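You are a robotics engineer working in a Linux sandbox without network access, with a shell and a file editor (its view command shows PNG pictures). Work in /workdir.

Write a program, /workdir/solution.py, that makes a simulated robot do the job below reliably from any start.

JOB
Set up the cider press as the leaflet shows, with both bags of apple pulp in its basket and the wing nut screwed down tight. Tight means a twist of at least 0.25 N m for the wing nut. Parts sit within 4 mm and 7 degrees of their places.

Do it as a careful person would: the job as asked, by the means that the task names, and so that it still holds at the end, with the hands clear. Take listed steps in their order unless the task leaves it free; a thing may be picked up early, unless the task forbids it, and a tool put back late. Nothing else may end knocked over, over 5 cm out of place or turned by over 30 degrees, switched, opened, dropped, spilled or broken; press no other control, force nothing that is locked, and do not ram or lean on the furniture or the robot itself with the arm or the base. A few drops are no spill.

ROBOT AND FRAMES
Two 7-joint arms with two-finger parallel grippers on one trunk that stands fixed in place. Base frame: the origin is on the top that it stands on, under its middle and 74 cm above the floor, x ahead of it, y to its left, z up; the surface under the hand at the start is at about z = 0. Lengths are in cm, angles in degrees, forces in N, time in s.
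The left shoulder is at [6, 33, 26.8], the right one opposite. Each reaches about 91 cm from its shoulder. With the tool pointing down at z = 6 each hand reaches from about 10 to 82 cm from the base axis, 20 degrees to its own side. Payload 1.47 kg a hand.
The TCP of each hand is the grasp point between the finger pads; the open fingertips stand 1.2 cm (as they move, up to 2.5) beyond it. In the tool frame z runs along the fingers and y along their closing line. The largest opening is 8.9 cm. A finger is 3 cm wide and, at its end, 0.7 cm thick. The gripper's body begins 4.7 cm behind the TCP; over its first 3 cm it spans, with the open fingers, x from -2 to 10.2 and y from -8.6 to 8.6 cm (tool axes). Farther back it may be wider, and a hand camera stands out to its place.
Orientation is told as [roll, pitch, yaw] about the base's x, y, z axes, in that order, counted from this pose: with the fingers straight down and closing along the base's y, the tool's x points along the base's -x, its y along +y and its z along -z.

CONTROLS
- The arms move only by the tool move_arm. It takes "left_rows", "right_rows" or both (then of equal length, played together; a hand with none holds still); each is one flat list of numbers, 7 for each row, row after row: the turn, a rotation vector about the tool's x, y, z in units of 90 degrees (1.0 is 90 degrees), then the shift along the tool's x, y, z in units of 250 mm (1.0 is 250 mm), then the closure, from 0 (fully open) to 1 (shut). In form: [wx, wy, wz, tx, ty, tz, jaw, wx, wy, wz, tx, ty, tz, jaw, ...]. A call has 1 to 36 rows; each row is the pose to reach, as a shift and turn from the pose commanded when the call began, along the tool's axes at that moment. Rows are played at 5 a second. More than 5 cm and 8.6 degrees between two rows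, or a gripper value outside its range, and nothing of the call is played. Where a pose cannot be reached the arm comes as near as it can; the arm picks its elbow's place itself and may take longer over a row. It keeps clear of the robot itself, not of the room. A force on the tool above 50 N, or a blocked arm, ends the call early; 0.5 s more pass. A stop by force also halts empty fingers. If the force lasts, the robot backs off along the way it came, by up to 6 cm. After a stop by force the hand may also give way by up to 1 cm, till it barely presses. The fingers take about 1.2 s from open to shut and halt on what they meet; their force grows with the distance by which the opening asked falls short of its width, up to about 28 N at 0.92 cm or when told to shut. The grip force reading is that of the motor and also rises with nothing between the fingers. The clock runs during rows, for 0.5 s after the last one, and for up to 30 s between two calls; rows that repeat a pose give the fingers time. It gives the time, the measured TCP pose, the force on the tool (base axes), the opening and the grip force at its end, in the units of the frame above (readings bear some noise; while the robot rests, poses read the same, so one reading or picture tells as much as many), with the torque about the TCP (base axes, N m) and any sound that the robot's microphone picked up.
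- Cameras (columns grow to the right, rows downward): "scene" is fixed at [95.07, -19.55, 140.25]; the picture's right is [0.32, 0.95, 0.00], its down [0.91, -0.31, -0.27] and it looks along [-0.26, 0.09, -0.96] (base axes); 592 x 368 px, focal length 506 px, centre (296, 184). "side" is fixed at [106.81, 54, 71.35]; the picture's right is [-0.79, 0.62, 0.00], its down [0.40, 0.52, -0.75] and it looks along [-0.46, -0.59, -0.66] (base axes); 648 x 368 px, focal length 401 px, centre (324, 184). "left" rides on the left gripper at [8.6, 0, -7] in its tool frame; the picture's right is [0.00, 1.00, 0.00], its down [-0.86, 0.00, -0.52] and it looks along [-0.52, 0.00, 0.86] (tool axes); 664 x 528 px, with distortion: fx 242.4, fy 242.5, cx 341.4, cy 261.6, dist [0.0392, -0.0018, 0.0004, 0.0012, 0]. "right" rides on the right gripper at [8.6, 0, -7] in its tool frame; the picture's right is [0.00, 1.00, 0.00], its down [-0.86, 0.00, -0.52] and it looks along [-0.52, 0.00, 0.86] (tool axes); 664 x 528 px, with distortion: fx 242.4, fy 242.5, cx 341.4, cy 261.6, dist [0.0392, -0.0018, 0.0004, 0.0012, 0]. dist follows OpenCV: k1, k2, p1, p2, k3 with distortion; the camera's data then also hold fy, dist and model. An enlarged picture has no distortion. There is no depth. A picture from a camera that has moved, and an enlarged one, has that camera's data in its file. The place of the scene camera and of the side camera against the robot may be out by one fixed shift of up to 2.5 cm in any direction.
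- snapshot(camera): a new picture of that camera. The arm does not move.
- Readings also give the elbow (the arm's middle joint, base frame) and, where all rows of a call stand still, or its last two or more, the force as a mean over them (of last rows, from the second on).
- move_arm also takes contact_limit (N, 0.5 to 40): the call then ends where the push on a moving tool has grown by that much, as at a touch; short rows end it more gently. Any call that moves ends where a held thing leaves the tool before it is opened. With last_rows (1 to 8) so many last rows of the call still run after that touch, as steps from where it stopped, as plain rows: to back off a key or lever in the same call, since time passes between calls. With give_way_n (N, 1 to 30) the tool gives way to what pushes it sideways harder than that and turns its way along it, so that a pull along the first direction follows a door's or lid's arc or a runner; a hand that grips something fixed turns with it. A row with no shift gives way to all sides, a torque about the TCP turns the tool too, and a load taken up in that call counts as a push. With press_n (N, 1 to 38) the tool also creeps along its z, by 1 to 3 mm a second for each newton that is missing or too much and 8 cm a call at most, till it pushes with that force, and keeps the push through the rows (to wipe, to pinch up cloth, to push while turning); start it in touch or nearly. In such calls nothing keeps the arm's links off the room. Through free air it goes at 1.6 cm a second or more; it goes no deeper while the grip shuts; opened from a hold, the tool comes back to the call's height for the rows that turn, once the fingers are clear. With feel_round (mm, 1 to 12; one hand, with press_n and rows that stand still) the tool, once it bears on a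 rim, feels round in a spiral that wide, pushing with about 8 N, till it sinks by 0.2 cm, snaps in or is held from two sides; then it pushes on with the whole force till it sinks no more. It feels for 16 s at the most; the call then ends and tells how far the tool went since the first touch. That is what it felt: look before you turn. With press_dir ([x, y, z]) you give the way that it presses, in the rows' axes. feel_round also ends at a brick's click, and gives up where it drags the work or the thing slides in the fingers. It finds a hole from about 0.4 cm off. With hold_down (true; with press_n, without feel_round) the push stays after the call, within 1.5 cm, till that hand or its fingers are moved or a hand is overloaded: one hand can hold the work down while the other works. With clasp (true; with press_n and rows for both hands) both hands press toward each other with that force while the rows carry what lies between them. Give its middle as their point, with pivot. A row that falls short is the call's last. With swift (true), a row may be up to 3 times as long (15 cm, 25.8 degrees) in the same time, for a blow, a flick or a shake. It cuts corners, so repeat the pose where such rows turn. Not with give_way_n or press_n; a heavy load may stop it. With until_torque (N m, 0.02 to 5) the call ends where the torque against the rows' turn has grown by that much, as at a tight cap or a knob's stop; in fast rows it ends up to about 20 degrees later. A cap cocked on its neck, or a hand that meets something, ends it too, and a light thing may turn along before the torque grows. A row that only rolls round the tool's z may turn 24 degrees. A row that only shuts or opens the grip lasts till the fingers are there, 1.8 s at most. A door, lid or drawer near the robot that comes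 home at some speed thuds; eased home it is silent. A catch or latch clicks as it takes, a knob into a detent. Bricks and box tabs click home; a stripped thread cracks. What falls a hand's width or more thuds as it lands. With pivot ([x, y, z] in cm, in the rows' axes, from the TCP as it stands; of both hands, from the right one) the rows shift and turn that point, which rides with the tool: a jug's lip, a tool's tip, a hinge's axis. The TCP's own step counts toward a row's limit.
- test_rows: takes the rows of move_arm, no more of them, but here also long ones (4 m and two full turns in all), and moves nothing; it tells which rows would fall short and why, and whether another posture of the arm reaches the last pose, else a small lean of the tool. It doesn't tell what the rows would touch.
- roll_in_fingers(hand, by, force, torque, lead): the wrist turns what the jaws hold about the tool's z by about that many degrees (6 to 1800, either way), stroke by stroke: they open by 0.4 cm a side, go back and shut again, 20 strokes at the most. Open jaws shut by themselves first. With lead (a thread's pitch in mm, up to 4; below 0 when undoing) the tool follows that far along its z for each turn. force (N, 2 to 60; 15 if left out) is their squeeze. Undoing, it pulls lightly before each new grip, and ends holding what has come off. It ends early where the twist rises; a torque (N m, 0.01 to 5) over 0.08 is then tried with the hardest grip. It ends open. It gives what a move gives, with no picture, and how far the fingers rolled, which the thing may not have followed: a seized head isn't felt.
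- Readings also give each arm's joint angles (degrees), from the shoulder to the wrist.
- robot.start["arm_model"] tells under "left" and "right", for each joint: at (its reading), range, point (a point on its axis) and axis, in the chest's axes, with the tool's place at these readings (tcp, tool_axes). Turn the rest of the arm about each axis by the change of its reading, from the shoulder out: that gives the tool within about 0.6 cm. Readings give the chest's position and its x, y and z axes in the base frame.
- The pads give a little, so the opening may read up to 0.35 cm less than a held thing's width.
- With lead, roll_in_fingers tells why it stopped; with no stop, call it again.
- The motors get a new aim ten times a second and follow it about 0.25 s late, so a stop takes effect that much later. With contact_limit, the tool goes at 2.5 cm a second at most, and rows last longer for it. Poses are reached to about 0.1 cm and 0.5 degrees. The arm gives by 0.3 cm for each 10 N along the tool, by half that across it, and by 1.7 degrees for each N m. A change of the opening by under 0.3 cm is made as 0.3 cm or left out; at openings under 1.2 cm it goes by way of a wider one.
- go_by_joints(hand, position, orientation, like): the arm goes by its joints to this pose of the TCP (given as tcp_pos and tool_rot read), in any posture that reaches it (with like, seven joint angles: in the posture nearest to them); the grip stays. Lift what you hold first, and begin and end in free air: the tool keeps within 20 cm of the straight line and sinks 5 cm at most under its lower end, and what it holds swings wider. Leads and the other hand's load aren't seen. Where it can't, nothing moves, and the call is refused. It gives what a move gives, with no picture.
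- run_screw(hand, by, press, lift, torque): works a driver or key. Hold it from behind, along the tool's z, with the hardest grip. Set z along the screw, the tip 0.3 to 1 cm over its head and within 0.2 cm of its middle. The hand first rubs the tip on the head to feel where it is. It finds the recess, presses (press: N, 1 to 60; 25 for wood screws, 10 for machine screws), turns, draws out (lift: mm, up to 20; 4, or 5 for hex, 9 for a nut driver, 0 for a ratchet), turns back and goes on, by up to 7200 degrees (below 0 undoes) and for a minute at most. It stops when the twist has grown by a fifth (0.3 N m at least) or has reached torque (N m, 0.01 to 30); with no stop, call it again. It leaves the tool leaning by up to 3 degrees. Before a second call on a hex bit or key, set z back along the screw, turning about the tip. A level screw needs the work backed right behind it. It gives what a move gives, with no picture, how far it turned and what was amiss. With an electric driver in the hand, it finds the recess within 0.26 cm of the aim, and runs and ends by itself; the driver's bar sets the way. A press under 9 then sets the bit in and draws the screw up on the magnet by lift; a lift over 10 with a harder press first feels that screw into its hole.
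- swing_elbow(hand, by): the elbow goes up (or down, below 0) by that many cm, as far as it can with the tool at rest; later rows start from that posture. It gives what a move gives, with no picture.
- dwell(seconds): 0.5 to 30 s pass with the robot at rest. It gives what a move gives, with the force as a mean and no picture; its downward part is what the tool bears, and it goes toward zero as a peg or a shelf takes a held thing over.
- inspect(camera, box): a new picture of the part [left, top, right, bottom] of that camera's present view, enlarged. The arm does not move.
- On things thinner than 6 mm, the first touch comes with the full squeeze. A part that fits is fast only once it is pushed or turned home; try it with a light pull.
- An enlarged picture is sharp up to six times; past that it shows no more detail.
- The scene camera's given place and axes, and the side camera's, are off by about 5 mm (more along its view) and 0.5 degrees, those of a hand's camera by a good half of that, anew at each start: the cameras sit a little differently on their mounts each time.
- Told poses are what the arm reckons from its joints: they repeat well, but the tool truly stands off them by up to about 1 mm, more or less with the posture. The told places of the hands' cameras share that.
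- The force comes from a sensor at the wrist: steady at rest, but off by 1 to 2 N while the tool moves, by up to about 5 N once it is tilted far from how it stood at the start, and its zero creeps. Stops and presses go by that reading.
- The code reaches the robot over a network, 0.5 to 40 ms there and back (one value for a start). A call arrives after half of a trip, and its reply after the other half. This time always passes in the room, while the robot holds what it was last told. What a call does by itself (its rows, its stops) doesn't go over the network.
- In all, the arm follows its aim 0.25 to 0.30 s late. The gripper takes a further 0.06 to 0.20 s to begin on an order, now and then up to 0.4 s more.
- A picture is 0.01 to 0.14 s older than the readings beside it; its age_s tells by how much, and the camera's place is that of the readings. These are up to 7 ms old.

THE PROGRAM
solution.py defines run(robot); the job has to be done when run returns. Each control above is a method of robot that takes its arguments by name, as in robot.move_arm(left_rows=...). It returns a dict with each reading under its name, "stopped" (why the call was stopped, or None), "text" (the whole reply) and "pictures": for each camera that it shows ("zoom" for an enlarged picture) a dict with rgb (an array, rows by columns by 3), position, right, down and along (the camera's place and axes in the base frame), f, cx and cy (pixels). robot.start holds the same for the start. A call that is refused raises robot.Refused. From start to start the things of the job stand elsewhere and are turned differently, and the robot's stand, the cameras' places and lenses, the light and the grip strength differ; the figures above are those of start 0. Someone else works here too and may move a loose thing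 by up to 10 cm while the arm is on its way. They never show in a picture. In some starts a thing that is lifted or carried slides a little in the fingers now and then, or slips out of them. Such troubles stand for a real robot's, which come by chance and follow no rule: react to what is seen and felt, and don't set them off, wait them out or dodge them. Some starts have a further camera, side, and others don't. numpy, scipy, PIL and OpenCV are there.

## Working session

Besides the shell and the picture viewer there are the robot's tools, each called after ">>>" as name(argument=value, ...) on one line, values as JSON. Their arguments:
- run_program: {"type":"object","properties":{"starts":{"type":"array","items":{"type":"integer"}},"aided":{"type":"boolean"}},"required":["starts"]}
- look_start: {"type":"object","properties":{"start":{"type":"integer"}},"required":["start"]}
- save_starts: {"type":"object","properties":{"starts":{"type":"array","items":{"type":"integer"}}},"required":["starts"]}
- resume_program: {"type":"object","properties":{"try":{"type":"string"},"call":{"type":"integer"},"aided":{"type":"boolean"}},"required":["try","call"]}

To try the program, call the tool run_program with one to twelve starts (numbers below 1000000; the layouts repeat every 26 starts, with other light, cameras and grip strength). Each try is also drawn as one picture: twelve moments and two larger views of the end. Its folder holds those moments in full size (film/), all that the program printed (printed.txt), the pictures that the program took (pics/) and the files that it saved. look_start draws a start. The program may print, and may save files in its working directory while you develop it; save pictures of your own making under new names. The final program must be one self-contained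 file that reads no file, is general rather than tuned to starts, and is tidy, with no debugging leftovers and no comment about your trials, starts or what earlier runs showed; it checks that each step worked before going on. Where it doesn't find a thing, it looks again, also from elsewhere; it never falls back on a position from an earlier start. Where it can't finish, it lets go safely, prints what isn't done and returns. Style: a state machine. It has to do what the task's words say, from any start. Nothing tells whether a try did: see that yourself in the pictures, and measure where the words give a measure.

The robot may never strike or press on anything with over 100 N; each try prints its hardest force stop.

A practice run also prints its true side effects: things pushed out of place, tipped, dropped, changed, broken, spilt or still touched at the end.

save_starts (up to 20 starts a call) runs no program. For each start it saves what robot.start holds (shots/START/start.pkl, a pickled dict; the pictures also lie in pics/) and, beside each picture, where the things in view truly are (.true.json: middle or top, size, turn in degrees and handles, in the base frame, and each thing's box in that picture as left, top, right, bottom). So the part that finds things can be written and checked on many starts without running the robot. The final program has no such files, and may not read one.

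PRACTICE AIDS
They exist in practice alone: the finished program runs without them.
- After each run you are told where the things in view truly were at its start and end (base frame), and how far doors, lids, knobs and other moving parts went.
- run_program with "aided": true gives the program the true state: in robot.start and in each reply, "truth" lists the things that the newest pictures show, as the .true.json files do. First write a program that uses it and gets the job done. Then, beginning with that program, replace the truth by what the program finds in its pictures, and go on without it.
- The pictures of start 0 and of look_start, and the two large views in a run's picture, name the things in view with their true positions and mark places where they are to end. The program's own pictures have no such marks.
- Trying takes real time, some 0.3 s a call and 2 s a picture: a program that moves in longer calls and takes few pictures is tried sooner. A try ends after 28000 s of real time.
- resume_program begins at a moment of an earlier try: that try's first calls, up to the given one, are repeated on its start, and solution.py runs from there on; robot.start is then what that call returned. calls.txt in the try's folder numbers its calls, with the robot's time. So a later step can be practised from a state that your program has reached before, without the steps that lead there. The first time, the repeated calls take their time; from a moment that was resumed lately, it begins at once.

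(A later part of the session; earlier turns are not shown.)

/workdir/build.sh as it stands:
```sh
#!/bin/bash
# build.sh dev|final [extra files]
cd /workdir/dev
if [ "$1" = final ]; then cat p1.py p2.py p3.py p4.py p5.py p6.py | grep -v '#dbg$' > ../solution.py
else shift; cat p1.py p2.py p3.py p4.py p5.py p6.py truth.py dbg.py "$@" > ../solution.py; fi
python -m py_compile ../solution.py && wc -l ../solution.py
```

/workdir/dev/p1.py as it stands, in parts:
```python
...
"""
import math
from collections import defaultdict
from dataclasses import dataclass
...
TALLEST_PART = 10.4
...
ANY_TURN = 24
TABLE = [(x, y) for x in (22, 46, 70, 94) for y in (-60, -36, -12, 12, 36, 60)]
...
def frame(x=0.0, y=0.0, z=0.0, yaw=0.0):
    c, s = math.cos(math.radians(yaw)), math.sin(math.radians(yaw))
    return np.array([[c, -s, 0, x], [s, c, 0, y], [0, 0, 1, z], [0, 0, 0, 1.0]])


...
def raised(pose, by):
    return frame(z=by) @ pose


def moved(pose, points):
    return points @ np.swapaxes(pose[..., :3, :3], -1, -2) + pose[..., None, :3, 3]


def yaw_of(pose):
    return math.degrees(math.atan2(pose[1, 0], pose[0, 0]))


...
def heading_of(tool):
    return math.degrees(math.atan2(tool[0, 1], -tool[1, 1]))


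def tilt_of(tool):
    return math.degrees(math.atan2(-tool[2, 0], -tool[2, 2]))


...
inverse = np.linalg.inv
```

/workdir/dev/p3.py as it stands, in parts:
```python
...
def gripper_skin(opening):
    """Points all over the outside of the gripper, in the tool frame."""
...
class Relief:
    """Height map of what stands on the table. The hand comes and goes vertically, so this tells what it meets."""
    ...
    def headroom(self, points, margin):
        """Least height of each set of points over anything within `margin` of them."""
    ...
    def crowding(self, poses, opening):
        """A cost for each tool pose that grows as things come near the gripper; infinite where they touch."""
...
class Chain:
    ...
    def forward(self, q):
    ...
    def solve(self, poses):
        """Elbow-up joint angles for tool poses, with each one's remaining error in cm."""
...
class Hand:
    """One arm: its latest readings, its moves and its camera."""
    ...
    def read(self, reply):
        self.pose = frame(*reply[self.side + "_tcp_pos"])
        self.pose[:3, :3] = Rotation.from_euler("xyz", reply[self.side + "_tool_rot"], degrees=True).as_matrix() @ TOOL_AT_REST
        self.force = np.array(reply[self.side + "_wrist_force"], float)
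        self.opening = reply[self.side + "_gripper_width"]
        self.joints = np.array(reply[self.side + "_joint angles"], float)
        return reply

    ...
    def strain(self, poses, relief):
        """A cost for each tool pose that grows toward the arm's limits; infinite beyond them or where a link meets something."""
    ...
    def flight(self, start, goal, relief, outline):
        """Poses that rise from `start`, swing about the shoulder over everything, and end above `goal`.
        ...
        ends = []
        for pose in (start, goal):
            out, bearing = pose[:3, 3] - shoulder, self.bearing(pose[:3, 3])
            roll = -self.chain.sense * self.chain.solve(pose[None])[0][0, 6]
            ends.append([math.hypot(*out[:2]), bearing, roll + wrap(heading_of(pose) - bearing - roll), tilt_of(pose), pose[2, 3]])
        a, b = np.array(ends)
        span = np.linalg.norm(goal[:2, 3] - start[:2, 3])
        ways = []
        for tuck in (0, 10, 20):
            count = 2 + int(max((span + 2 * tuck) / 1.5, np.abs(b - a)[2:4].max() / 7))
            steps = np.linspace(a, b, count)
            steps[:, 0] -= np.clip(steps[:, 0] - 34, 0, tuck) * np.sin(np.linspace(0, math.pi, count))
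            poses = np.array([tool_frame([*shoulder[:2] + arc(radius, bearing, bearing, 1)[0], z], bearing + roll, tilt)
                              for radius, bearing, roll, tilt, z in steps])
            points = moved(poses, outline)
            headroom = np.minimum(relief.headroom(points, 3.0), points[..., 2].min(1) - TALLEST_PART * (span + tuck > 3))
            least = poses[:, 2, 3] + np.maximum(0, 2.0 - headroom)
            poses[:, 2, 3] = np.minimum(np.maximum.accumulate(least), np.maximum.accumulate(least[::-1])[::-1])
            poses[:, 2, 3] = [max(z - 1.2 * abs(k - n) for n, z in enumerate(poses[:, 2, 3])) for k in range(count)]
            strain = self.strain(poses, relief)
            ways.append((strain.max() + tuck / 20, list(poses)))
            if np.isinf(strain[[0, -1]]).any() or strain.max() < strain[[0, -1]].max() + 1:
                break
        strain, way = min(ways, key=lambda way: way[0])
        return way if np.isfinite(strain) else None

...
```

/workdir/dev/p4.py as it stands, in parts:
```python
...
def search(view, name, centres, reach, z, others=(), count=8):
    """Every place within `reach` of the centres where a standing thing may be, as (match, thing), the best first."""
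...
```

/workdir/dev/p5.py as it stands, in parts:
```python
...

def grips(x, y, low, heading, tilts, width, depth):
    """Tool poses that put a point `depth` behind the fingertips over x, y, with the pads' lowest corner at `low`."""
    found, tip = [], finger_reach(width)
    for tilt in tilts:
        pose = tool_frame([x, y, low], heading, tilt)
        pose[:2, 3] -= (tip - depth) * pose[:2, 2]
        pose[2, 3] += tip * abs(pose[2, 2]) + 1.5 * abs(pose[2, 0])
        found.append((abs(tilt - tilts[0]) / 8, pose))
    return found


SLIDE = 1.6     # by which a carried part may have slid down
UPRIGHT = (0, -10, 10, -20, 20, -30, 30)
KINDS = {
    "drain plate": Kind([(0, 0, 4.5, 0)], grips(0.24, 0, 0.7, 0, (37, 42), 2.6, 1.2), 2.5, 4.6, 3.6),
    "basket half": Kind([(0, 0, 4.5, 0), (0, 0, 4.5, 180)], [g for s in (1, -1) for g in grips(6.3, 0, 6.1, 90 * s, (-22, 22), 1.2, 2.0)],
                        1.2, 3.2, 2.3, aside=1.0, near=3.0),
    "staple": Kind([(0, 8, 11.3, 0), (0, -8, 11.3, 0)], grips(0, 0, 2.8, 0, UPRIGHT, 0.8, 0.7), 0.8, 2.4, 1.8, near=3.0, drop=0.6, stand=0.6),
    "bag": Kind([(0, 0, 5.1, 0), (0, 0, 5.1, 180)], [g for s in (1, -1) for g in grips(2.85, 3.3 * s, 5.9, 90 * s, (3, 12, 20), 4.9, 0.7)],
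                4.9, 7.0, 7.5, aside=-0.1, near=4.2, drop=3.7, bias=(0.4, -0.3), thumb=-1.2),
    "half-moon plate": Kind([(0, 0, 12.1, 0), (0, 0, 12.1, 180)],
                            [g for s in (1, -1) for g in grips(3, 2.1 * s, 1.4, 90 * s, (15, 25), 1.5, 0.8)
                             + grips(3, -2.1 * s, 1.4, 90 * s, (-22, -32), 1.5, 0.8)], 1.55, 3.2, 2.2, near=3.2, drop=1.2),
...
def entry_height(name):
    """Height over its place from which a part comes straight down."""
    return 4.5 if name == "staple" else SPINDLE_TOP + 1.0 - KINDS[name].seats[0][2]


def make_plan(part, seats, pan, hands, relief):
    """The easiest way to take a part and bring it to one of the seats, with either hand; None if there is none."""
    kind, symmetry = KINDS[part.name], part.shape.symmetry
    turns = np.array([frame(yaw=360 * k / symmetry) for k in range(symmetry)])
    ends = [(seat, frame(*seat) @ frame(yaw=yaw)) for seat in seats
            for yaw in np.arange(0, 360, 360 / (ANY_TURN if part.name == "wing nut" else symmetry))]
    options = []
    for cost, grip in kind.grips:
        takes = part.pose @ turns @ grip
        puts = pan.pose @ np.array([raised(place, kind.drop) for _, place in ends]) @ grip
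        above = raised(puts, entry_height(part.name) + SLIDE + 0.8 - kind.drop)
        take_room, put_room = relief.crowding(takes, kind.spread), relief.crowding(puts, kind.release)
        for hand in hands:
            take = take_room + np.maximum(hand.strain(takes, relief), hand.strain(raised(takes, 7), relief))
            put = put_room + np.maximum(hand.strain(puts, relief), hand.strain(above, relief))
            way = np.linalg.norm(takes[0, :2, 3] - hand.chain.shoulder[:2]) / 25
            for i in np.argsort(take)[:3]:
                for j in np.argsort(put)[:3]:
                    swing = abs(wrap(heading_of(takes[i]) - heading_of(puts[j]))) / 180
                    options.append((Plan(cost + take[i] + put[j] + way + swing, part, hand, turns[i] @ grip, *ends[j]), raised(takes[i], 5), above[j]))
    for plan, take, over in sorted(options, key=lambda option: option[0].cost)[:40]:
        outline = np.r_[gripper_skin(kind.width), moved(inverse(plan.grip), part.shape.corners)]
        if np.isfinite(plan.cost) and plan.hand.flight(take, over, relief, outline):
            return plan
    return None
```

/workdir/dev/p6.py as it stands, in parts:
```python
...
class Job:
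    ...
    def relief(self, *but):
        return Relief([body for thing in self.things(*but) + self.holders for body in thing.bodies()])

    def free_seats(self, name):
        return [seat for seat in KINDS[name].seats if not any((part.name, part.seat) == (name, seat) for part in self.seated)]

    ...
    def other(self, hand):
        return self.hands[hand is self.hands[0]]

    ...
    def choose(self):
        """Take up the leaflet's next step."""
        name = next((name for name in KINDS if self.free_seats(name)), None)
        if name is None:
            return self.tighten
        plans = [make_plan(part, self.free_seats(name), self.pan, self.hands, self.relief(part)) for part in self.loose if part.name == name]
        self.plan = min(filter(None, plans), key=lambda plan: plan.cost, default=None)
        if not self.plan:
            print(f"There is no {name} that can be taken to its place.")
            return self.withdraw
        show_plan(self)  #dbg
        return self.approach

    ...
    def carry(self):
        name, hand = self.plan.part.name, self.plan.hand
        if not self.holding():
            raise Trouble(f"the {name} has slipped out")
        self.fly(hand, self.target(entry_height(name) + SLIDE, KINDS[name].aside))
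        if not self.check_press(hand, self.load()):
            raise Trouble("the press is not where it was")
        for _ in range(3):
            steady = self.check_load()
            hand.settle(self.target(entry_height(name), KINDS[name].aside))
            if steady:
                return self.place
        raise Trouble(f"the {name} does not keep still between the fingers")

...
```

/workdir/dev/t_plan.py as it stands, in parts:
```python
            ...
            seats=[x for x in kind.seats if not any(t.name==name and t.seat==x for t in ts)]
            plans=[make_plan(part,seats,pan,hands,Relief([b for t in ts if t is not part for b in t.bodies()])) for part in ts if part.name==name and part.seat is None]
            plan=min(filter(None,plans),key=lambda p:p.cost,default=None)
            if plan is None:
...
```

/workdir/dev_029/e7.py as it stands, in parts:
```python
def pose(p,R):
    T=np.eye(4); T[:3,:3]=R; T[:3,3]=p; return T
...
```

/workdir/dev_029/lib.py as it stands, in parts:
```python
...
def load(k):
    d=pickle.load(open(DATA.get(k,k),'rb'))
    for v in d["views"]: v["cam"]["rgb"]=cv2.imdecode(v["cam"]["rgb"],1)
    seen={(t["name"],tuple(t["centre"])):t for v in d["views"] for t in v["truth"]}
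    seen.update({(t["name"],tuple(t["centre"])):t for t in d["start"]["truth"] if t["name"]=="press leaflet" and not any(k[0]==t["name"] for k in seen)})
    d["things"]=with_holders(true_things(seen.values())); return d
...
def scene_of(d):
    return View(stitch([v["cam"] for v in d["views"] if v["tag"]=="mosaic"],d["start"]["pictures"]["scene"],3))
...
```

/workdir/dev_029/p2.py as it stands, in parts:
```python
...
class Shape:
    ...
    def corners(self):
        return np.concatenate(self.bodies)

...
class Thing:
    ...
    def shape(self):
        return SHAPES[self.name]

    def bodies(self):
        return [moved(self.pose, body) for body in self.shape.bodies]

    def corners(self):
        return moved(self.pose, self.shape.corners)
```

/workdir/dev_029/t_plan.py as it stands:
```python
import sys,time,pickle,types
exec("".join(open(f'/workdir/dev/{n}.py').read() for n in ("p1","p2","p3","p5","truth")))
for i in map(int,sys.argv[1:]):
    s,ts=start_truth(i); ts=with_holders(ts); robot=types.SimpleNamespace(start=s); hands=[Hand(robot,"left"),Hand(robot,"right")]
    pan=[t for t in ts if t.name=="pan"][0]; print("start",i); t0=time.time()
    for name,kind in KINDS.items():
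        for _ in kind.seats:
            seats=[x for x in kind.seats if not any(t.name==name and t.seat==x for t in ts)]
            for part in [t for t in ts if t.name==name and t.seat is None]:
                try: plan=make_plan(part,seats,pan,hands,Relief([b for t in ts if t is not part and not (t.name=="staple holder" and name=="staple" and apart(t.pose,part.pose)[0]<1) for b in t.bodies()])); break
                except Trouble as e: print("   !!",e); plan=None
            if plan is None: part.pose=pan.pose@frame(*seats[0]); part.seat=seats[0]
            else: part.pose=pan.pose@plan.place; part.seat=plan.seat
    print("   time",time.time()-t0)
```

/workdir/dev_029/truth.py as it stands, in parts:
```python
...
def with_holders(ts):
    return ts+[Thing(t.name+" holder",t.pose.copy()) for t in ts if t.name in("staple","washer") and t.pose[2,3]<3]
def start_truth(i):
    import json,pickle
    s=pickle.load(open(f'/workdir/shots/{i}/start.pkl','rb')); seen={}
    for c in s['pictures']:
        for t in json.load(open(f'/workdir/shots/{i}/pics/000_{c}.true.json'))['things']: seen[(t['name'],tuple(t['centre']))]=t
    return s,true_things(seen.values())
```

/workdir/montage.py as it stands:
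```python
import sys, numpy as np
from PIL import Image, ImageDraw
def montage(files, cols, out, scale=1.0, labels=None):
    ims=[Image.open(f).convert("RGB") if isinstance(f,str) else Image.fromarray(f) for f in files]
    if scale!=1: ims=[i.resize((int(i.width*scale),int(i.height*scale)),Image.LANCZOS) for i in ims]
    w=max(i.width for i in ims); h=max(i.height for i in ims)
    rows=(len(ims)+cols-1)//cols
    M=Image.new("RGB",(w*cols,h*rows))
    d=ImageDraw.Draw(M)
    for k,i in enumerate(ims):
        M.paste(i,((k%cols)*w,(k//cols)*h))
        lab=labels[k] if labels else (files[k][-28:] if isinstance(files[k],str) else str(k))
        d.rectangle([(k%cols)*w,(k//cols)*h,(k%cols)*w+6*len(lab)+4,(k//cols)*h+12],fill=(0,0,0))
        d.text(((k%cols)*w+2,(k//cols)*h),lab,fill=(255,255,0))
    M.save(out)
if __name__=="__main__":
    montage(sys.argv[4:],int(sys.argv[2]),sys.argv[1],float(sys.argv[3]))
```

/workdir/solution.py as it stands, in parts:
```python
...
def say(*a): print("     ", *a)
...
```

```bash
cd /workdir && cat > dev/t25.py <<'EOF'
exec(open('/workdir/dev/lib.py').read())
import types
def diag(i,name,pre):
    s,ts=start_truth(i); ts=with_holders(ts); robot=types.SimpleNamespace(start=s); hands=[Hand(robot,"left"),Hand(robot,"right")]
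    pan=[t for t in ts if t.name=="pan"][0]
    for n in pre:
        for t,seat in zip([t for t in ts if t.name==n],KINDS[n].seats): t.pose=pan.pose@frame(*seat)
    kind=KINDS[name]
    for part in [t for t in ts if t.name==name]:
        R=Relief([b for t in ts if t is not part for b in t.bodies()]); print(i,name,part.pose[:3,3],yaw_of(part.pose))
        turns=np.array([frame(yaw=360*k/part.shape.symmetry) for k in range(part.shape.symmetry)])
        for c,g in kind.grips:
            takes=part.pose@turns@g; puts=pan.pose@np.array([raised(frame(*s),kind.drop)@t for s in kind.seats for t in turns])@g
            sk=gripper_skin(kind.spread); P=moved(takes[0],sk); hr=R.headroom(P[:,None],0.0); k=hr.argmin()
            print("  t%3.0f"%tilt_of(g),"room",R.crowding(takes,kind.spread),sk[k],"strain",[h.strain(takes,R) for h in hands],"put",R.crowding(puts,kind.release),[h.strain(raised(puts,7),R) for h in hands])
diag(0,"bag",["drain plate","basket half","staple"]); diag(11,"staple",["drain plate","basket half"])
EOF
python dev/t25.py | sed 's/array//g'
```

```text
0 bag [47.55 17.    0.4 ] 180.0
  t  3 room [0.3] [-0.7  -8.03 -4.96] strain [([0.]), ([0.])] put [1.  2.5] [([0., 0.]), ([0., 0.])]
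  t 12 room [1.] [1.5  3.5  1.84] strain [([0.]), ([0.])] put [1. 1.] [([0., 0.]), ([0., 0.])]
  t 20 room [2.5] [ 9.73 -1.5  -6.6 ] strain [([0.]), ([0.])] put [1. 1.] [([0.  , 0.68]), ([0.14, 0.  ])]
  t  3 room [0.] [-0.7   8.03 -4.96] strain [([0.]), ([0.])] put [1. 1.] [([0., 0.]), ([0., 0.])]
  t 12 room [0.] [1.5  3.5  1.84] strain [([0.]), ([inf])] put [1. 1.] [([1.52, 0.  ]), ([0., 0.])]
  t 20 room [0.] [1.5  3.5  1.84] strain [([0.]), ([inf])] put [1. 1.] [([inf,  0.]), ([0., 0.])]
0 bag [57.05 17.    0.4 ] 180.0
  t  3 room [inf] [ 9.03  1.5  -7.13] strain [([0.]), ([0.])] put [1.  2.5] [([0., 0.]), ([0., 0.])]
  t 12 room [inf] [ 9.9 -1.5 -6.6] strain [([0.]), ([0.])] put [1. 1.] [([0., 0.]), ([0., 0.])]
  t 20 room [inf] [ 9.73 -1.5  -6.6 ] strain [([0.]), ([0.])] put [1. 1.] [([0.  , 0.68]), ([0.14, 0.  ])]
  t  3 room [0.] [-0.7  -7.26 -4.41] strain [([0.]), ([inf])] put [1. 1.] [([0., 0.]), ([0., 0.])]
  t 12 room [0.] [ 0.7  -8.03 -4.96] strain [([0.]), ([inf])] put [1. 1.] [([1.52, 0.  ]), ([0., 0.])]
  t 20 room [0.] [-0.7  -8.03 -4.96] strain [([0.]), ([inf])] put [1. 1.] [([inf,  0.]), ([0., 0.])]
11 staple [ 83.8 -24.4   0.6] 38.0
  t -0 room [0. 0.] [-1.5   1.2   2.49] strain [([inf, inf]), ([inf, inf])] put [1. 1. 1. 1.] [([0., 0., 0., 0.]), ([0.  ,  inf, 0.  , 1.53])]
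  t-10 room [0. 0.] [-1.5   1.2   2.49] strain [([inf, inf]), ([inf, inf])] put [1. 1. 1. 1.] [([0., 0., 0., 0.]), ([0.  ,  inf, 0.  , 1.73])]
  t 10 room [0. 0.] [1.5  1.2  2.49] strain [([inf, inf]), ([inf, inf])] put [1. 1. 1. 1.] [([0., 0., 0., 0.]), ([0.  ,  inf, 0.  , 1.17])]
  t-20 room [0. 0.] [-1.5   1.2   2.49] strain [([inf, inf]), ([1.09,  inf])] put [0.3 0.3 0.3 0.3] [([0., 0., 0., 0.]), ([0.  ,  inf, 0.  , 1.82])]
  t 20 room [0. 0.] [1.5  1.2  2.49] strain [([inf, inf]), ([inf, 1.1])] put [0.3 0.3 0.3 0.3] [([0., 0., 0., 0.]), ([0.  ,  inf, 0.  , 0.58])]
  t-30 room [0. 0.] [-1.5   1.2   2.49] strain [([inf, inf]), ([ 0., inf])] put [0.3 0.3 0.3 0.3] [([0., 0., 0., 0.]), ([0.  ,  inf, 0.  , 2.75])]
  t 30 room [0. 0.] [1.5  1.2  2.49] strain [([inf, inf]), ([inf,  0.])] put [0. 0. 0. 0.] [([0., 0., 0., 0.]), ([0.29,  inf, 0.97, 0.  ])]
11 staple [ 79.6 -18.8   0.6] 38.0
  t -0 room [0. 0.] [-1.5   1.2   2.49] strain [([inf, inf]), ([inf, inf])] put [1. 1. 1. 1.] [([0., 0., 0., 0.]), ([0.  ,  inf, 0.  , 1.53])]
  t-10 room [0. 0.] [-1.5   1.2   2.49] strain [([inf, inf]), ([1.07,  inf])] put [1. 1. 1. 1.] [([0., 0., 0., 0.]), ([0.  ,  inf, 0.  , 1.73])]
  t 10 room [0. 0.] [1.5  1.2  2.49] strain [([inf, inf]), ([ inf, 1.07])] put [1. 1. 1. 1.] [([0., 0., 0., 0.]), ([0.  ,  inf, 0.  , 1.17])]
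  t-20 room [0. 0.] [-1.5   1.2   2.49] strain [([inf, inf]), ([ 0., inf])] put [0.3 0.3 0.3 0.3] [([0., 0., 0., 0.]), ([0.  ,  inf, 0.  , 1.82])]
  t 20 room [0. 0.] [1.5  1.2  2.49] strain [([inf, inf]), ([inf,  0.])] put [0.3 0.3 0.3 0.3] [([0., 0., 0., 0.]), ([0.  ,  inf, 0.  , 0.58])]
  t-30 room [0. 0.] [-1.5   1.2   2.49] strain [([inf, inf]), ([ 0., inf])] put [0.3 0.3 0.3 0.3] [([0., 0., 0., 0.]), ([0.  ,  inf, 0.  , 2.75])]
  t 30 room [0. 0.] [1.5  1.2  2.49] strain [([inf, inf]), ([inf,  0.])] put [0. 0. 0. 0.] [([0., 0., 0., 0.]), ([0.29,  inf, 0.97, 0.  ])]
```

```bash
cd /workdir && python - <<'EOF'
s=open('dev/p3.py').read()
s=s.replace('''        for tuck in (0, 10, 20):
''','''        for floor, tuck in itertools.product((TALLEST_PART * (span > 3), 0), (0, 10, 20)):
''').replace("points[..., 2].min(1) - TALLEST_PART * (span + tuck > 3))","points[..., 2].min(1) - floor)")
s=s.replace('''            ways.append((strain.max() + tuck / 20, list(poses)))
            if np.isinf(strain[[0, -1]]).any() or strain.max() < strain[[0, -1]].max() + 1:
                break
''','''            ways.append((strain.max() + tuck / 20 - floor / 5, list(poses)))
            if strain.max() < strain[[0, -1]].max() + 1 < np.inf:
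                break
''')
open('dev/p3.py','w').write(s)
s=open('dev/p1.py').read().replace("import math\n","import itertools\nimport math\n"); open('dev/p1.py','w').write(s)
EOF
cat > dev/t21.py <<'EOF'
exec(open('/workdir/dev/lib.py').read())
import types
s,ts=start_truth(0); ts=with_holders(ts); robot=types.SimpleNamespace(start=s); hands=[Hand(robot,"left"),Hand(robot,"right")]
pan=[t for t in ts if t.name=="pan"][0]
for n in ["drain plate","basket half","staple"]:
    for t,seat in zip([t for t in ts if t.name==n],KINDS[n].seats): t.pose=pan.pose@frame(*seat)
bags=[t for t in ts if t.name=="bag"]
for part in bags:
  for seat in KINDS["bag"].seats:
    R=Relief([b for t in ts if t is not part for b in t.bodies()]); p=make_plan(part,[seat],pan,hands,R); print(part.pose[:2,3],seat,p and (p.cost,p.hand.side,p.grip[:3,3]))
part=bags[1]; h=hands[0]; g=KINDS["bag"].grips[3][1]
old=h.strain
def st(poses,relief):
    c=old(poses,relief); q,e=h.chain.solve(poses); print("--")
    for a,b,d,f in list(zip(poses,q,e,c))[::5]: print(a[:3,3],"%.0f"%heading_of(a),b.round(0),"%.2f %.1f"%(d,f))
    return c
h.strain=st; h.flight(raised(part.pose@g,5),raised(pan.pose@frame(0,0,5.1)@g,20.6),R,np.r_[gripper_skin(4.9),moved(inverse(g),part.shape.corners)])
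EOF
python dev/t21.py | head -40;  python dev/t_plan.py 11
```

```text
[47.55 17.  ] (0, 0, 5.1, 0) (np.float64(4.025404847970337), 'left', array([2.85, 3.38, 8.25]))
[47.55 17.  ] (0, 0, 5.1, 180) (np.float64(2.633346495123679), 'left', array([ 2.85, -3.38,  8.25]))
[57.05 17.  ] (0, 0, 5.1, 0) None
[57.05 17.  ] (0, 0, 5.1, 180) (np.float64(2.998087126934055), 'left', array([ 2.85, -3.38,  8.25]))
--
[54.2  20.38 20.9 ] 90 [ 13.   6.   0. 113.   3.  60. 102.] 0.00 0.0
[55.74 15.05 25.7 ] 51 [19. 11.  0. 98.  3. 72. 69.] 0.00 0.0
[56.68  9.34 25.7 ] 12 [24. 19.  0. 88.  2. 76. 36.] 0.00 0.0
[56.98  3.33 30.05] -27 [30. 27.  0. 69.  0. 88.  3.] 0.00 0.0
[56.58 -2.91 32.45] -66 [ 36.  38.   0.  47.  -1.  98. -30.] 0.00 1.1
--
[54.2  20.38 20.65] 90 [ 13.   6.   0. 114.   3.  60. 102.] 0.00 0.0
[50.89 18.08 20.65] 62 [ 17.   2.   0. 118.   3.  60.  77.] 0.00 0.0
[48.52 15.73 20.65] 34 [ 21.   1.   0. 120.   3.  62.  54.] 0.00 0.0
[47.82 12.76 23.17] 6 [ 25.   1.   0. 115.   2.  67.  31.] 0.00 0.0
[48.94  8.66 26.34] -22 [ 29.   6.   0. 104.   0.  74.   7.] 0.00 0.0
[51.53  3.13 31.25] -50 [ 34.  16.   0.  82.  -1.  85. -16.] 0.00 0.0
[54.75 -3.73 32.68] -78 [ 38.  33.   0.  54.  -2.  95. -40.] 0.00 0.5
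--
[54.2  20.38 20.65] 90 [ 13.   6.   0. 114.   3.  60. 102.] 0.00 0.0
[49.38 19.48 20.65] 70 [ 16.  -1.   0. 122.   3.  59.  84.] 0.00 0.0
[44.33 19.08 20.65] 50 [ 19. -10.   0. 131.   3.  60.  67.] 0.00 0.0
[40.33 18.71 20.65] 30 [ 21. -16.   0. 137.   3.  61.  50.] 0.00 0.0
[38.9  17.49 22.67] 10 [ 24. -18.   0. 135.   2.  65.  34.] 0.00 0.0
[39.52 15.26 24.93] -9 [ 27. -16.   0. 129.   1.  69.  18.] 0.00 0.0
[42.06 11.73 27.18] -29 [ 31.  -9.   0. 119.   0.  73.   1.] 0.00 0.0
[46.08  6.79 29.44] -49 [ 34.   2.   0. 103.  -1.  78. -15.] 0.00 0.0
[50.97  0.53 32.45] -69 [ 37.  18.   0.  77.  -2.  87. -32.] 0.00 0.0
[56.   -6.74 33.95] -89 [ 39.  50.   0.  23.  -2. 108. -50.] 0.36 inf
--
[54.2  20.38 20.9 ] 90 [ 13.   6.   0. 113.   3.  60. 102.] 0.00 0.0
[55.74 15.05 25.7 ] 51 [19. 11.  0. 98.  3. 72. 69.] 0.00 0.0
[56.68  9.34 25.7 ] 12 [24. 19.  0. 88.  2. 76. 36.] 0.00 0.0
[56.98  3.33 30.05] -27 [30. 27.  0. 69.  0. 88.  3.] 0.00 0.0
[56.58 -2.91 32.45] -66 [ 36.  38.   0.  47.  -1.  98. -30.] 0.00 1.1
--
[54.2  20.38 15.05] 90 [ 14.  10.   0. 118.   4.  51. 101.] 0.00 0.0
[50.89 18.08 17.45] 62 [ 17.   4.   0. 121.   4.  55.  77.] 0.00 0.0
[48.52 15.73 19.99] 34 [ 21.   1.   0. 120.   3.  60.  54.] 0.00 0.0
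[47.82 12.76 23.17] 6 [ 25.   1.   0. 115.   2.  67.  31.] 0.00 0.0
11 10s rest t21 0.0 | rest t21 0.0 | dra r3.1 | bas r7.8 | bas r9.1 | sta r5.8 | !!staple | bag l2.7 | bag r4.2 | hal r4.6 | hal r6.0 | blo r6.0 | blo r8.1 | thr l2.7 | was l5.8 | win l4.0
```

```bash
cd /workdir && python - <<'EOF'
def sub(path, old, new, count=1):
    s=open(path).read(); assert old in s, (path, old[:60]); open(path,'w').write(s.replace(old,new,count))
p='dev/p5.py'
sub(p,'''[g for s in (1, -1) for g in grips(2.85, 3.3 * s, 5.9, 90 * s, (3, 12, 20), 4.9, 0.7)],
''','''
                [g for s in (1, -1) for g in grips(2.85, 3.3 * s, 5.9, 90 * s, (3, 12, 20), 4.9, 0.7)
                 + grips(2.85, 3.3 * s, 5.9, -90 * s, (-10, -18), 4.9, 0.7, cost=1.5)],
''')
sub(p,'(0, 0, 5.1, 180)], \n','(0, 0, 5.1, 180)],\n')
sub(p,"def grips(x, y, low, heading, tilts, width, depth):","def grips(x, y, low, heading, tilts, width, depth, cost=0.0):")
sub(p,"found.append((abs(tilt - tilts[0]) / 8, pose))","found.append((cost + abs(tilt - tilts[0]) / 8, pose))")
sub(p,"SLIDE = 1.6     # by which a carried part may have slid down\n","HOVER = 1.0     # extra height at which a carried part arrives, in case it has slid down\n")
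sub(p,"entry_height(part.name) + SLIDE + 0.8 - kind.drop","entry_height(part.name) + HOVER + 0.7 - kind.drop")
sub(p,'''def make_plan(part, seats, pan, hands, relief):
    """The easiest way to take a part and bring it to one of the seats, with either hand; None if there is none."""''','''def make_plan(part, seat, pan, hands, relief):
    """The easiest way to take a part and bring it to a seat, with either hand; None if there is none."""''')
sub(p,'''    ends = [(seat, frame(*seat) @ frame(yaw=yaw)) for seat in seats
            for yaw in np.arange(0, 360, 360 / (ANY_TURN if part.name == "wing nut" else symmetry))]
''','''    places = np.array([frame(*seat) @ frame(yaw=yaw) for yaw in np.arange(0, 360, 360 / (ANY_TURN if part.name == "wing nut" else symmetry))])
''')
sub(p,"puts = pan.pose @ np.array([raised(place, kind.drop) for _, place in ends]) @ grip","puts = pan.pose @ raised(places, kind.drop) @ grip")
sub(p,"turns[i] @ grip, *ends[j])","turns[i] @ grip, seat, places[j])")
s=open(p).read()
s+='''

def best_plan(plans):
    """The easiest of the plans, counting in what it leaves for the second part of a pair."""
    def cost(plan):
        return 1.2 * plan.cost + min((other.cost for other in plans if other.part is not plan.part and other.seat != plan.seat), default=20)

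    return min(plans, key=cost, default=None)
'''
open(p,'w').write(s)
p='dev/p6.py'
sub(p,'''        plans = [make_plan(part, self.free_seats(name), self.pan, self.hands, self.relief(part)) for part in self.loose if part.name == name]
        self.plan = min(filter(None, plans), key=lambda plan: plan.cost, default=None)
''','''        plans = [make_plan(part, seat, self.pan, self.hands, self.relief(part))
                 for part in self.loose if part.name == name for seat in self.free_seats(name)]
        self.plan = best_plan([plan for plan in plans if plan])
''')
sub(p,"entry_height(name) + SLIDE","entry_height(name) + HOVER")
p='dev/t_plan.py'
sub(p,"make_plan(part,seats,pan","make_plan(part,seat,pan"); sub(p,"and part.seat is None]\n","and part.seat is None for seat in seats]\n")
sub(p,"plan=min(filter(None,plans),key=lambda p:p.cost,default=None)","plan=best_plan([p for p in plans if p])")
EOF
(python dev/t_plan.py 0 1 2 3 4 6 & python dev/t_plan.py 7 8 9 10 11 12; wait) | cut -d'|' -f3-
cat > dev/t21.py <<'EOF'
exec(open('/workdir/dev/lib.py').read())
import types
s,ts=start_truth(11); ts=with_holders(ts); robot=types.SimpleNamespace(start=s); hands=[Hand(robot,"left"),Hand(robot,"right")]
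pan=[t for t in ts if t.name=="pan"][0]
for n in ["drain plate","basket half"]:
    for t,seat in zip([t for t in ts if t.name==n],KINDS[n].seats): t.pose=pan.pose@frame(*seat)
part=[t for t in ts if t.name=="staple"][0]; R=Relief([b for t in ts if t is not part for b in t.bodies()]); h=hands[1]; g=KINDS["staple"].grips[5][1]
old=h.strain
def st(poses,relief):
    c=old(poses,relief); q,e=h.chain.solve(poses); print("--")
    for a,b,d,f in list(zip(poses,q,e,c))[:12:4]: print(a[:3,3],"%.0f"%heading_of(a),b.round(0),"%.2f %.1f"%(d,f))
    return c
h.strain=st; print(h.flight(raised(part.pose@g,5),raised(pan.pose@frame(0,-8,11.3)@g,6.2),R,np.r_[gripper_skin(.8),moved(inverse(g),part.shape.corners)]) is None)
EOF
python dev/t21.py
```

```text
 dra r2.6 | bas r6.9 | bas r8.2 | sta r3.3 | sta r3.3 | bag l3.0 | bag l4.0 | hal l4.0 | hal l4.6 | blo r5.8 | blo r7.9 | thr l3.5 | was l6.9 | win l2.7
 dra r2.8 | bas r6.8 | bas r8.1 | sta r3.2 | sta r3.3 | bag l2.5 | bag l3.1 | hal l4.1 | hal l4.8 | blo r5.8 | blo r8.2 | thr l3.7 | was l6.8 | win l2.7
 dra r2.9 | bas r7.0 | bas r9.2 | sta r3.4 | sta r5.3 | bag l2.6 | bag l3.9 | hal l4.1 | hal l5.4 | blo r5.8 | blo r7.9 | thr l3.7 | was l6.9 | win l2.8
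 dra r3.0 | bas r7.0 | bas r8.4 | sta r3.5 | sta r3.5 | bag l3.0 | bag l4.8 | hal l4.0 | hal l5.4 | blo r5.7 | blo r7.7 | thr l3.8 | was l6.9 | win l2.7
 dra r3.1 | bas r6.9 | bas l9.2 | sta r3.3 | sta l5.7 | bag l2.9 | bag l3.3 | hal l4.2 | hal l7.4 | blo l6.0 | blo l5.2 | thr l3.7 | was l7.0 | win l2.8
 dra r2.7 | bas r7.3 | bas r9.3 | sta r3.3 | sta r3.4 | bag l3.0 | bag l4.7 | hal l4.0 | hal l5.1 | blo r5.6 | blo r7.6 | thr l3.8 | was l6.9 | win l2.7
 dra r2.7 | bas r7.0 | bas r8.4 | sta r3.5 | sta r3.5 | bag l3.6 | bag l4.1 | hal l4.0 | hal l5.4 | blo r5.7 | blo r7.7 | thr l3.7 | was l6.8 | win l2.7
 dra r2.8 | bas r7.0 | bas r8.6 | sta r3.4 | sta r4.7 | bag l3.5 | bag l3.9 | hal l4.1 | hal l4.6 | blo r5.7 | blo r7.8 | thr l3.7 | was l6.8 | win l2.7
 dra r2.8 | bas r7.5 | bas r7.9 | sta r3.5 | sta r3.5 | bag l2.8 | bag r4.5 | hal l4.0 | hal l8.4 | blo r5.9 | blo r4.9 | thr l4.8 | was l6.9 | win l3.6
 dra r2.7 | bas r6.8 | bas r8.2 | sta r3.2 | sta r3.3 | bag l3.0 | bag l3.6 | hal l4.0 | hal l5.4 | blo r5.5 | blo r7.7 | thr l3.7 | was l6.8 | win l2.7
 dra r3.1 | bas r7.8 | bas r9.1 | sta r5.8 | !!staple | bag l2.7 | bag r4.2 | hal l4.8 | hal r5.7 | blo r6.1 | blo r8.0 | thr l2.7 | was l5.8 | win l4.0
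 dra r2.7 | bas r6.9 | bas r8.2 | sta r3.4 | sta r3.4 | bag l2.6 | bag l5.0 | hal l4.2 | hal l4.6 | blo r5.9 | blo r7.7 | thr l3.7 | was l6.8 | win l2.7
--
[ 83.1  -24.95  18.1 ] 38 [  2.  50.   0.  61.  24.  47. -49.] 0.00 0.0
[ 78.35 -20.49  18.1 ] 39 [  7.  39.   0.  80.  26.  39. -49.] 0.00 0.0
[ 73.37 -16.64  18.1 ] 40 [ 11.  30.   0.  94.  27.  32. -49.] 0.00 0.0
False
```

```bash
cd /workdir && cat > dev/t21.py <<'EOF'
exec(open('/workdir/dev/lib.py').read())
import types
s,ts=start_truth(11); ts=with_holders(ts); robot=types.SimpleNamespace(start=s); hands=[Hand(robot,"left"),Hand(robot,"right")]
pan=[t for t in ts if t.name=="pan"][0]
for n in ["drain plate","basket half"]:
    for t,seat in zip([t for t in ts if t.name==n],KINDS[n].seats): t.pose=pan.pose@frame(*seat)
for part in [t for t in ts if t.name=="staple"]:
  R=Relief([b for t in ts if t is not part for b in t.bodies()]); h=hands[1]
  for seat in KINDS["staple"].seats:
    p=make_plan(part,seat,pan,hands,R); print(part.pose[:2,3],seat,p and (p.cost,tilt_of(p.grip)))
  for c,g in KINDS["staple"].grips[3:]:
    P=np.array([raised(part.pose@g,z) for z in (0,5,7)]); q,e=h.chain.solve(P); print(tilt_of(g),h.strain(P,R),e,q[2].round(0))
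EOF
python dev/t21.py
```

```text
[ 83.8 -24.4] (0, 8, 11.3, 0) (np.float64(7.189729455901431), -29.999999999999996)
[ 83.8 -24.4] (0, -8, 11.3, 0) (np.float64(6.950242094598811), 29.999999999999996)
-20.0 [1.09 1.27 1.43] [0. 0. 0.] [  3.  62.   0.  43.  13.  59. -40.]
20.0 [inf inf inf] [9.3 9.6 9.8] [ 10.  75.   0.  22.  -9.  91. -30.]
-29.999999999999996 [0. 0. 0.] [0. 0. 0.] [  2.  52.   0.  64.  26.  42. -52.]
29.999999999999996 [inf inf inf] [12.15 12.43 12.61] [ 11.  72.   0.  22. -14.  92. -30.]
[ 79.6 -18.8] (0, 8, 11.3, 0) (np.float64(5.81559334114131), -20.0)
[ 79.6 -18.8] (0, -8, 11.3, 0) (np.float64(5.81559334114131), -20.0)
-20.0 [0. 0. 0.] [0. 0. 0.] [  8.  49.   0.  67.  13.  48. -37.]
20.0 [inf inf inf] [7.33 7.61 7.79] [ 14.  78.   0.  22.  -8.  99. -26.]
-29.999999999999996 [0. 0. 0.] [0. 0. 0.] [  8.  43.   0.  80.  27.  33. -50.]
29.999999999999996 [inf inf inf] [10.13 10.47 10.67] [ 16.  74.   0.  22. -12.  98. -26.]
```

```bash
cd /workdir && cat > dev/t21.py <<'EOF'
exec(open('/workdir/dev/lib.py').read())
import types
d=load(37); ts=d["things"]; robot=types.SimpleNamespace(start=d["start"]); hands=[Hand(robot,"left"),Hand(robot,"right")]
V=scene_of(d); m,L=search(V,"leaflet",TABLE[2:4]+TABLE[8:10],14,0)[0]; print(m,L.pose[:3,3],yaw_of(L.pose),[(t.pose[:3,3],yaw_of(t.pose)) for t in ts if t.name=="leaflet"])
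ts=[t for t in ts if t.name!="leaflet"]+[L]
pan=[t for t in ts if t.name=="pan"][0]
for n in ["drain plate","basket half"]:
    for t,seat in zip([t for t in ts if t.name==n],KINDS[n].seats): t.pose=pan.pose@frame(*seat)
for part in [t for t in ts if t.name=="staple"]:
  R=Relief([b for t in ts if t is not part for b in t.bodies()]); h=hands[1]
  for seat in KINDS["staple"].seats:
    p=make_plan(part,seat,pan,hands,R); print(part.pose[:2,3],seat,p and (p.cost,tilt_of(p.grip)))
  for c,g in KINDS["staple"].grips[3::2]:
    P=np.array([raised(part.pose@g,z) for z in (0,5,7)]); q,e=h.chain.solve(P); pts=h.chain.forward(q)[2]; print(tilt_of(g),h.strain(P,R),q[0].round(0),pts[0,[1,3,4,6]].round(0).tolist())
print(L.corners()[L.corners()[:,2]>26].round(0))
EOF
python dev/t21.py; grep -n -i "block\|stop" runs/027_start37/printed.txt | head -5; cat runs/027_start37/calls.txt | tail -3 | cut -c1-250
```

```text
0.9011685011059308 [ 20.46 -23.54   0.  ] 41.604626236285185 [(array([ 20. , -23.1,   0. ]), 42.0)]
[ 83.8 -24.4] (0, 8, 11.3, 0) None
[ 83.8 -24.4] (0, -8, 11.3, 0) None
-20.0 [inf inf inf] [  3.  66.   0.  47.  14.  51. -42.] [[6.0, -33.0, 27.0], [35.0, -31.0, 34.0], [69.0, -29.0, 28.0], [79.0, -28.0, 20.0]]
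-29.999999999999996 [inf  0.  0.] [  3.  58.   0.  64.  30.  35. -56.] [[6.0, -33.0, 27.0], [34.0, -32.0, 38.0], [67.0, -30.0, 26.0], [77.0, -30.0, 19.0]]
[ 79.6 -18.9] (0, 8, 11.3, 0) (np.float64(5.815195487701066), -20.0)
[ 79.6 -18.9] (0, -8, 11.3, 0) (np.float64(5.815195487701066), -20.0)
-20.0 [0. 0. 0.] [  9.  54.   0.  69.  15.  40. -39.] [[6.0, -33.0, 27.0], [33.0, -29.0, 40.0], [65.0, -24.0, 27.0], [75.0, -22.0, 20.0]]
-29.999999999999996 [0. 0. 0.] [  9.  50.   0.  80.  33.  27. -56.] [[6.0, -33.0, 27.0], [32.0, -29.0, 42.0], [62.0, -24.0, 26.0], [73.0, -24.0, 19.0]]
[[ 30. -43.  26.]
 [  3. -11.  26.]
 [ 30. -43.  26.]
 [  3. -11.  26.]]
3:staple the right arm was stopped: stopped in row 18 (right hand): the arm was blocked (upper arm on something outside); the commanded pose is now the measured one
67 117.2 s move_arm
68 117.2 s inspect
69 120.2 s move_arm
```

```bash
cd /workdir && sed -i 's/grips(0, 0, 2.8, 0, UPRIGHT, 0.8, 0.7), 0.8, 2.4, 1.8, near/grips(0, 0, 2.8, 0, UPRIGHT + (-40, 40), 0.8, 0.7),\n                   0.8, 2.4, 1.8, near/' dev/p5.py && cat > dev/x_bias.py <<'EOF'

import random
_show = show_plan
def show_plan(job):
    _show(job)
    if job.plan.part.name == "bag":
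        KINDS["bag"].bias = random.Random(int(job.plan.part.pose[0, 3] * 1000)).choice([(0.28, -0.3), (0.45, -0.25)]); say("bias", KINDS["bag"].bias)
EOF
./build.sh dev x_bias.py && python -m pyflakes solution.py 2>/dev/null | head
```

```text
1655 ../solution.py
```

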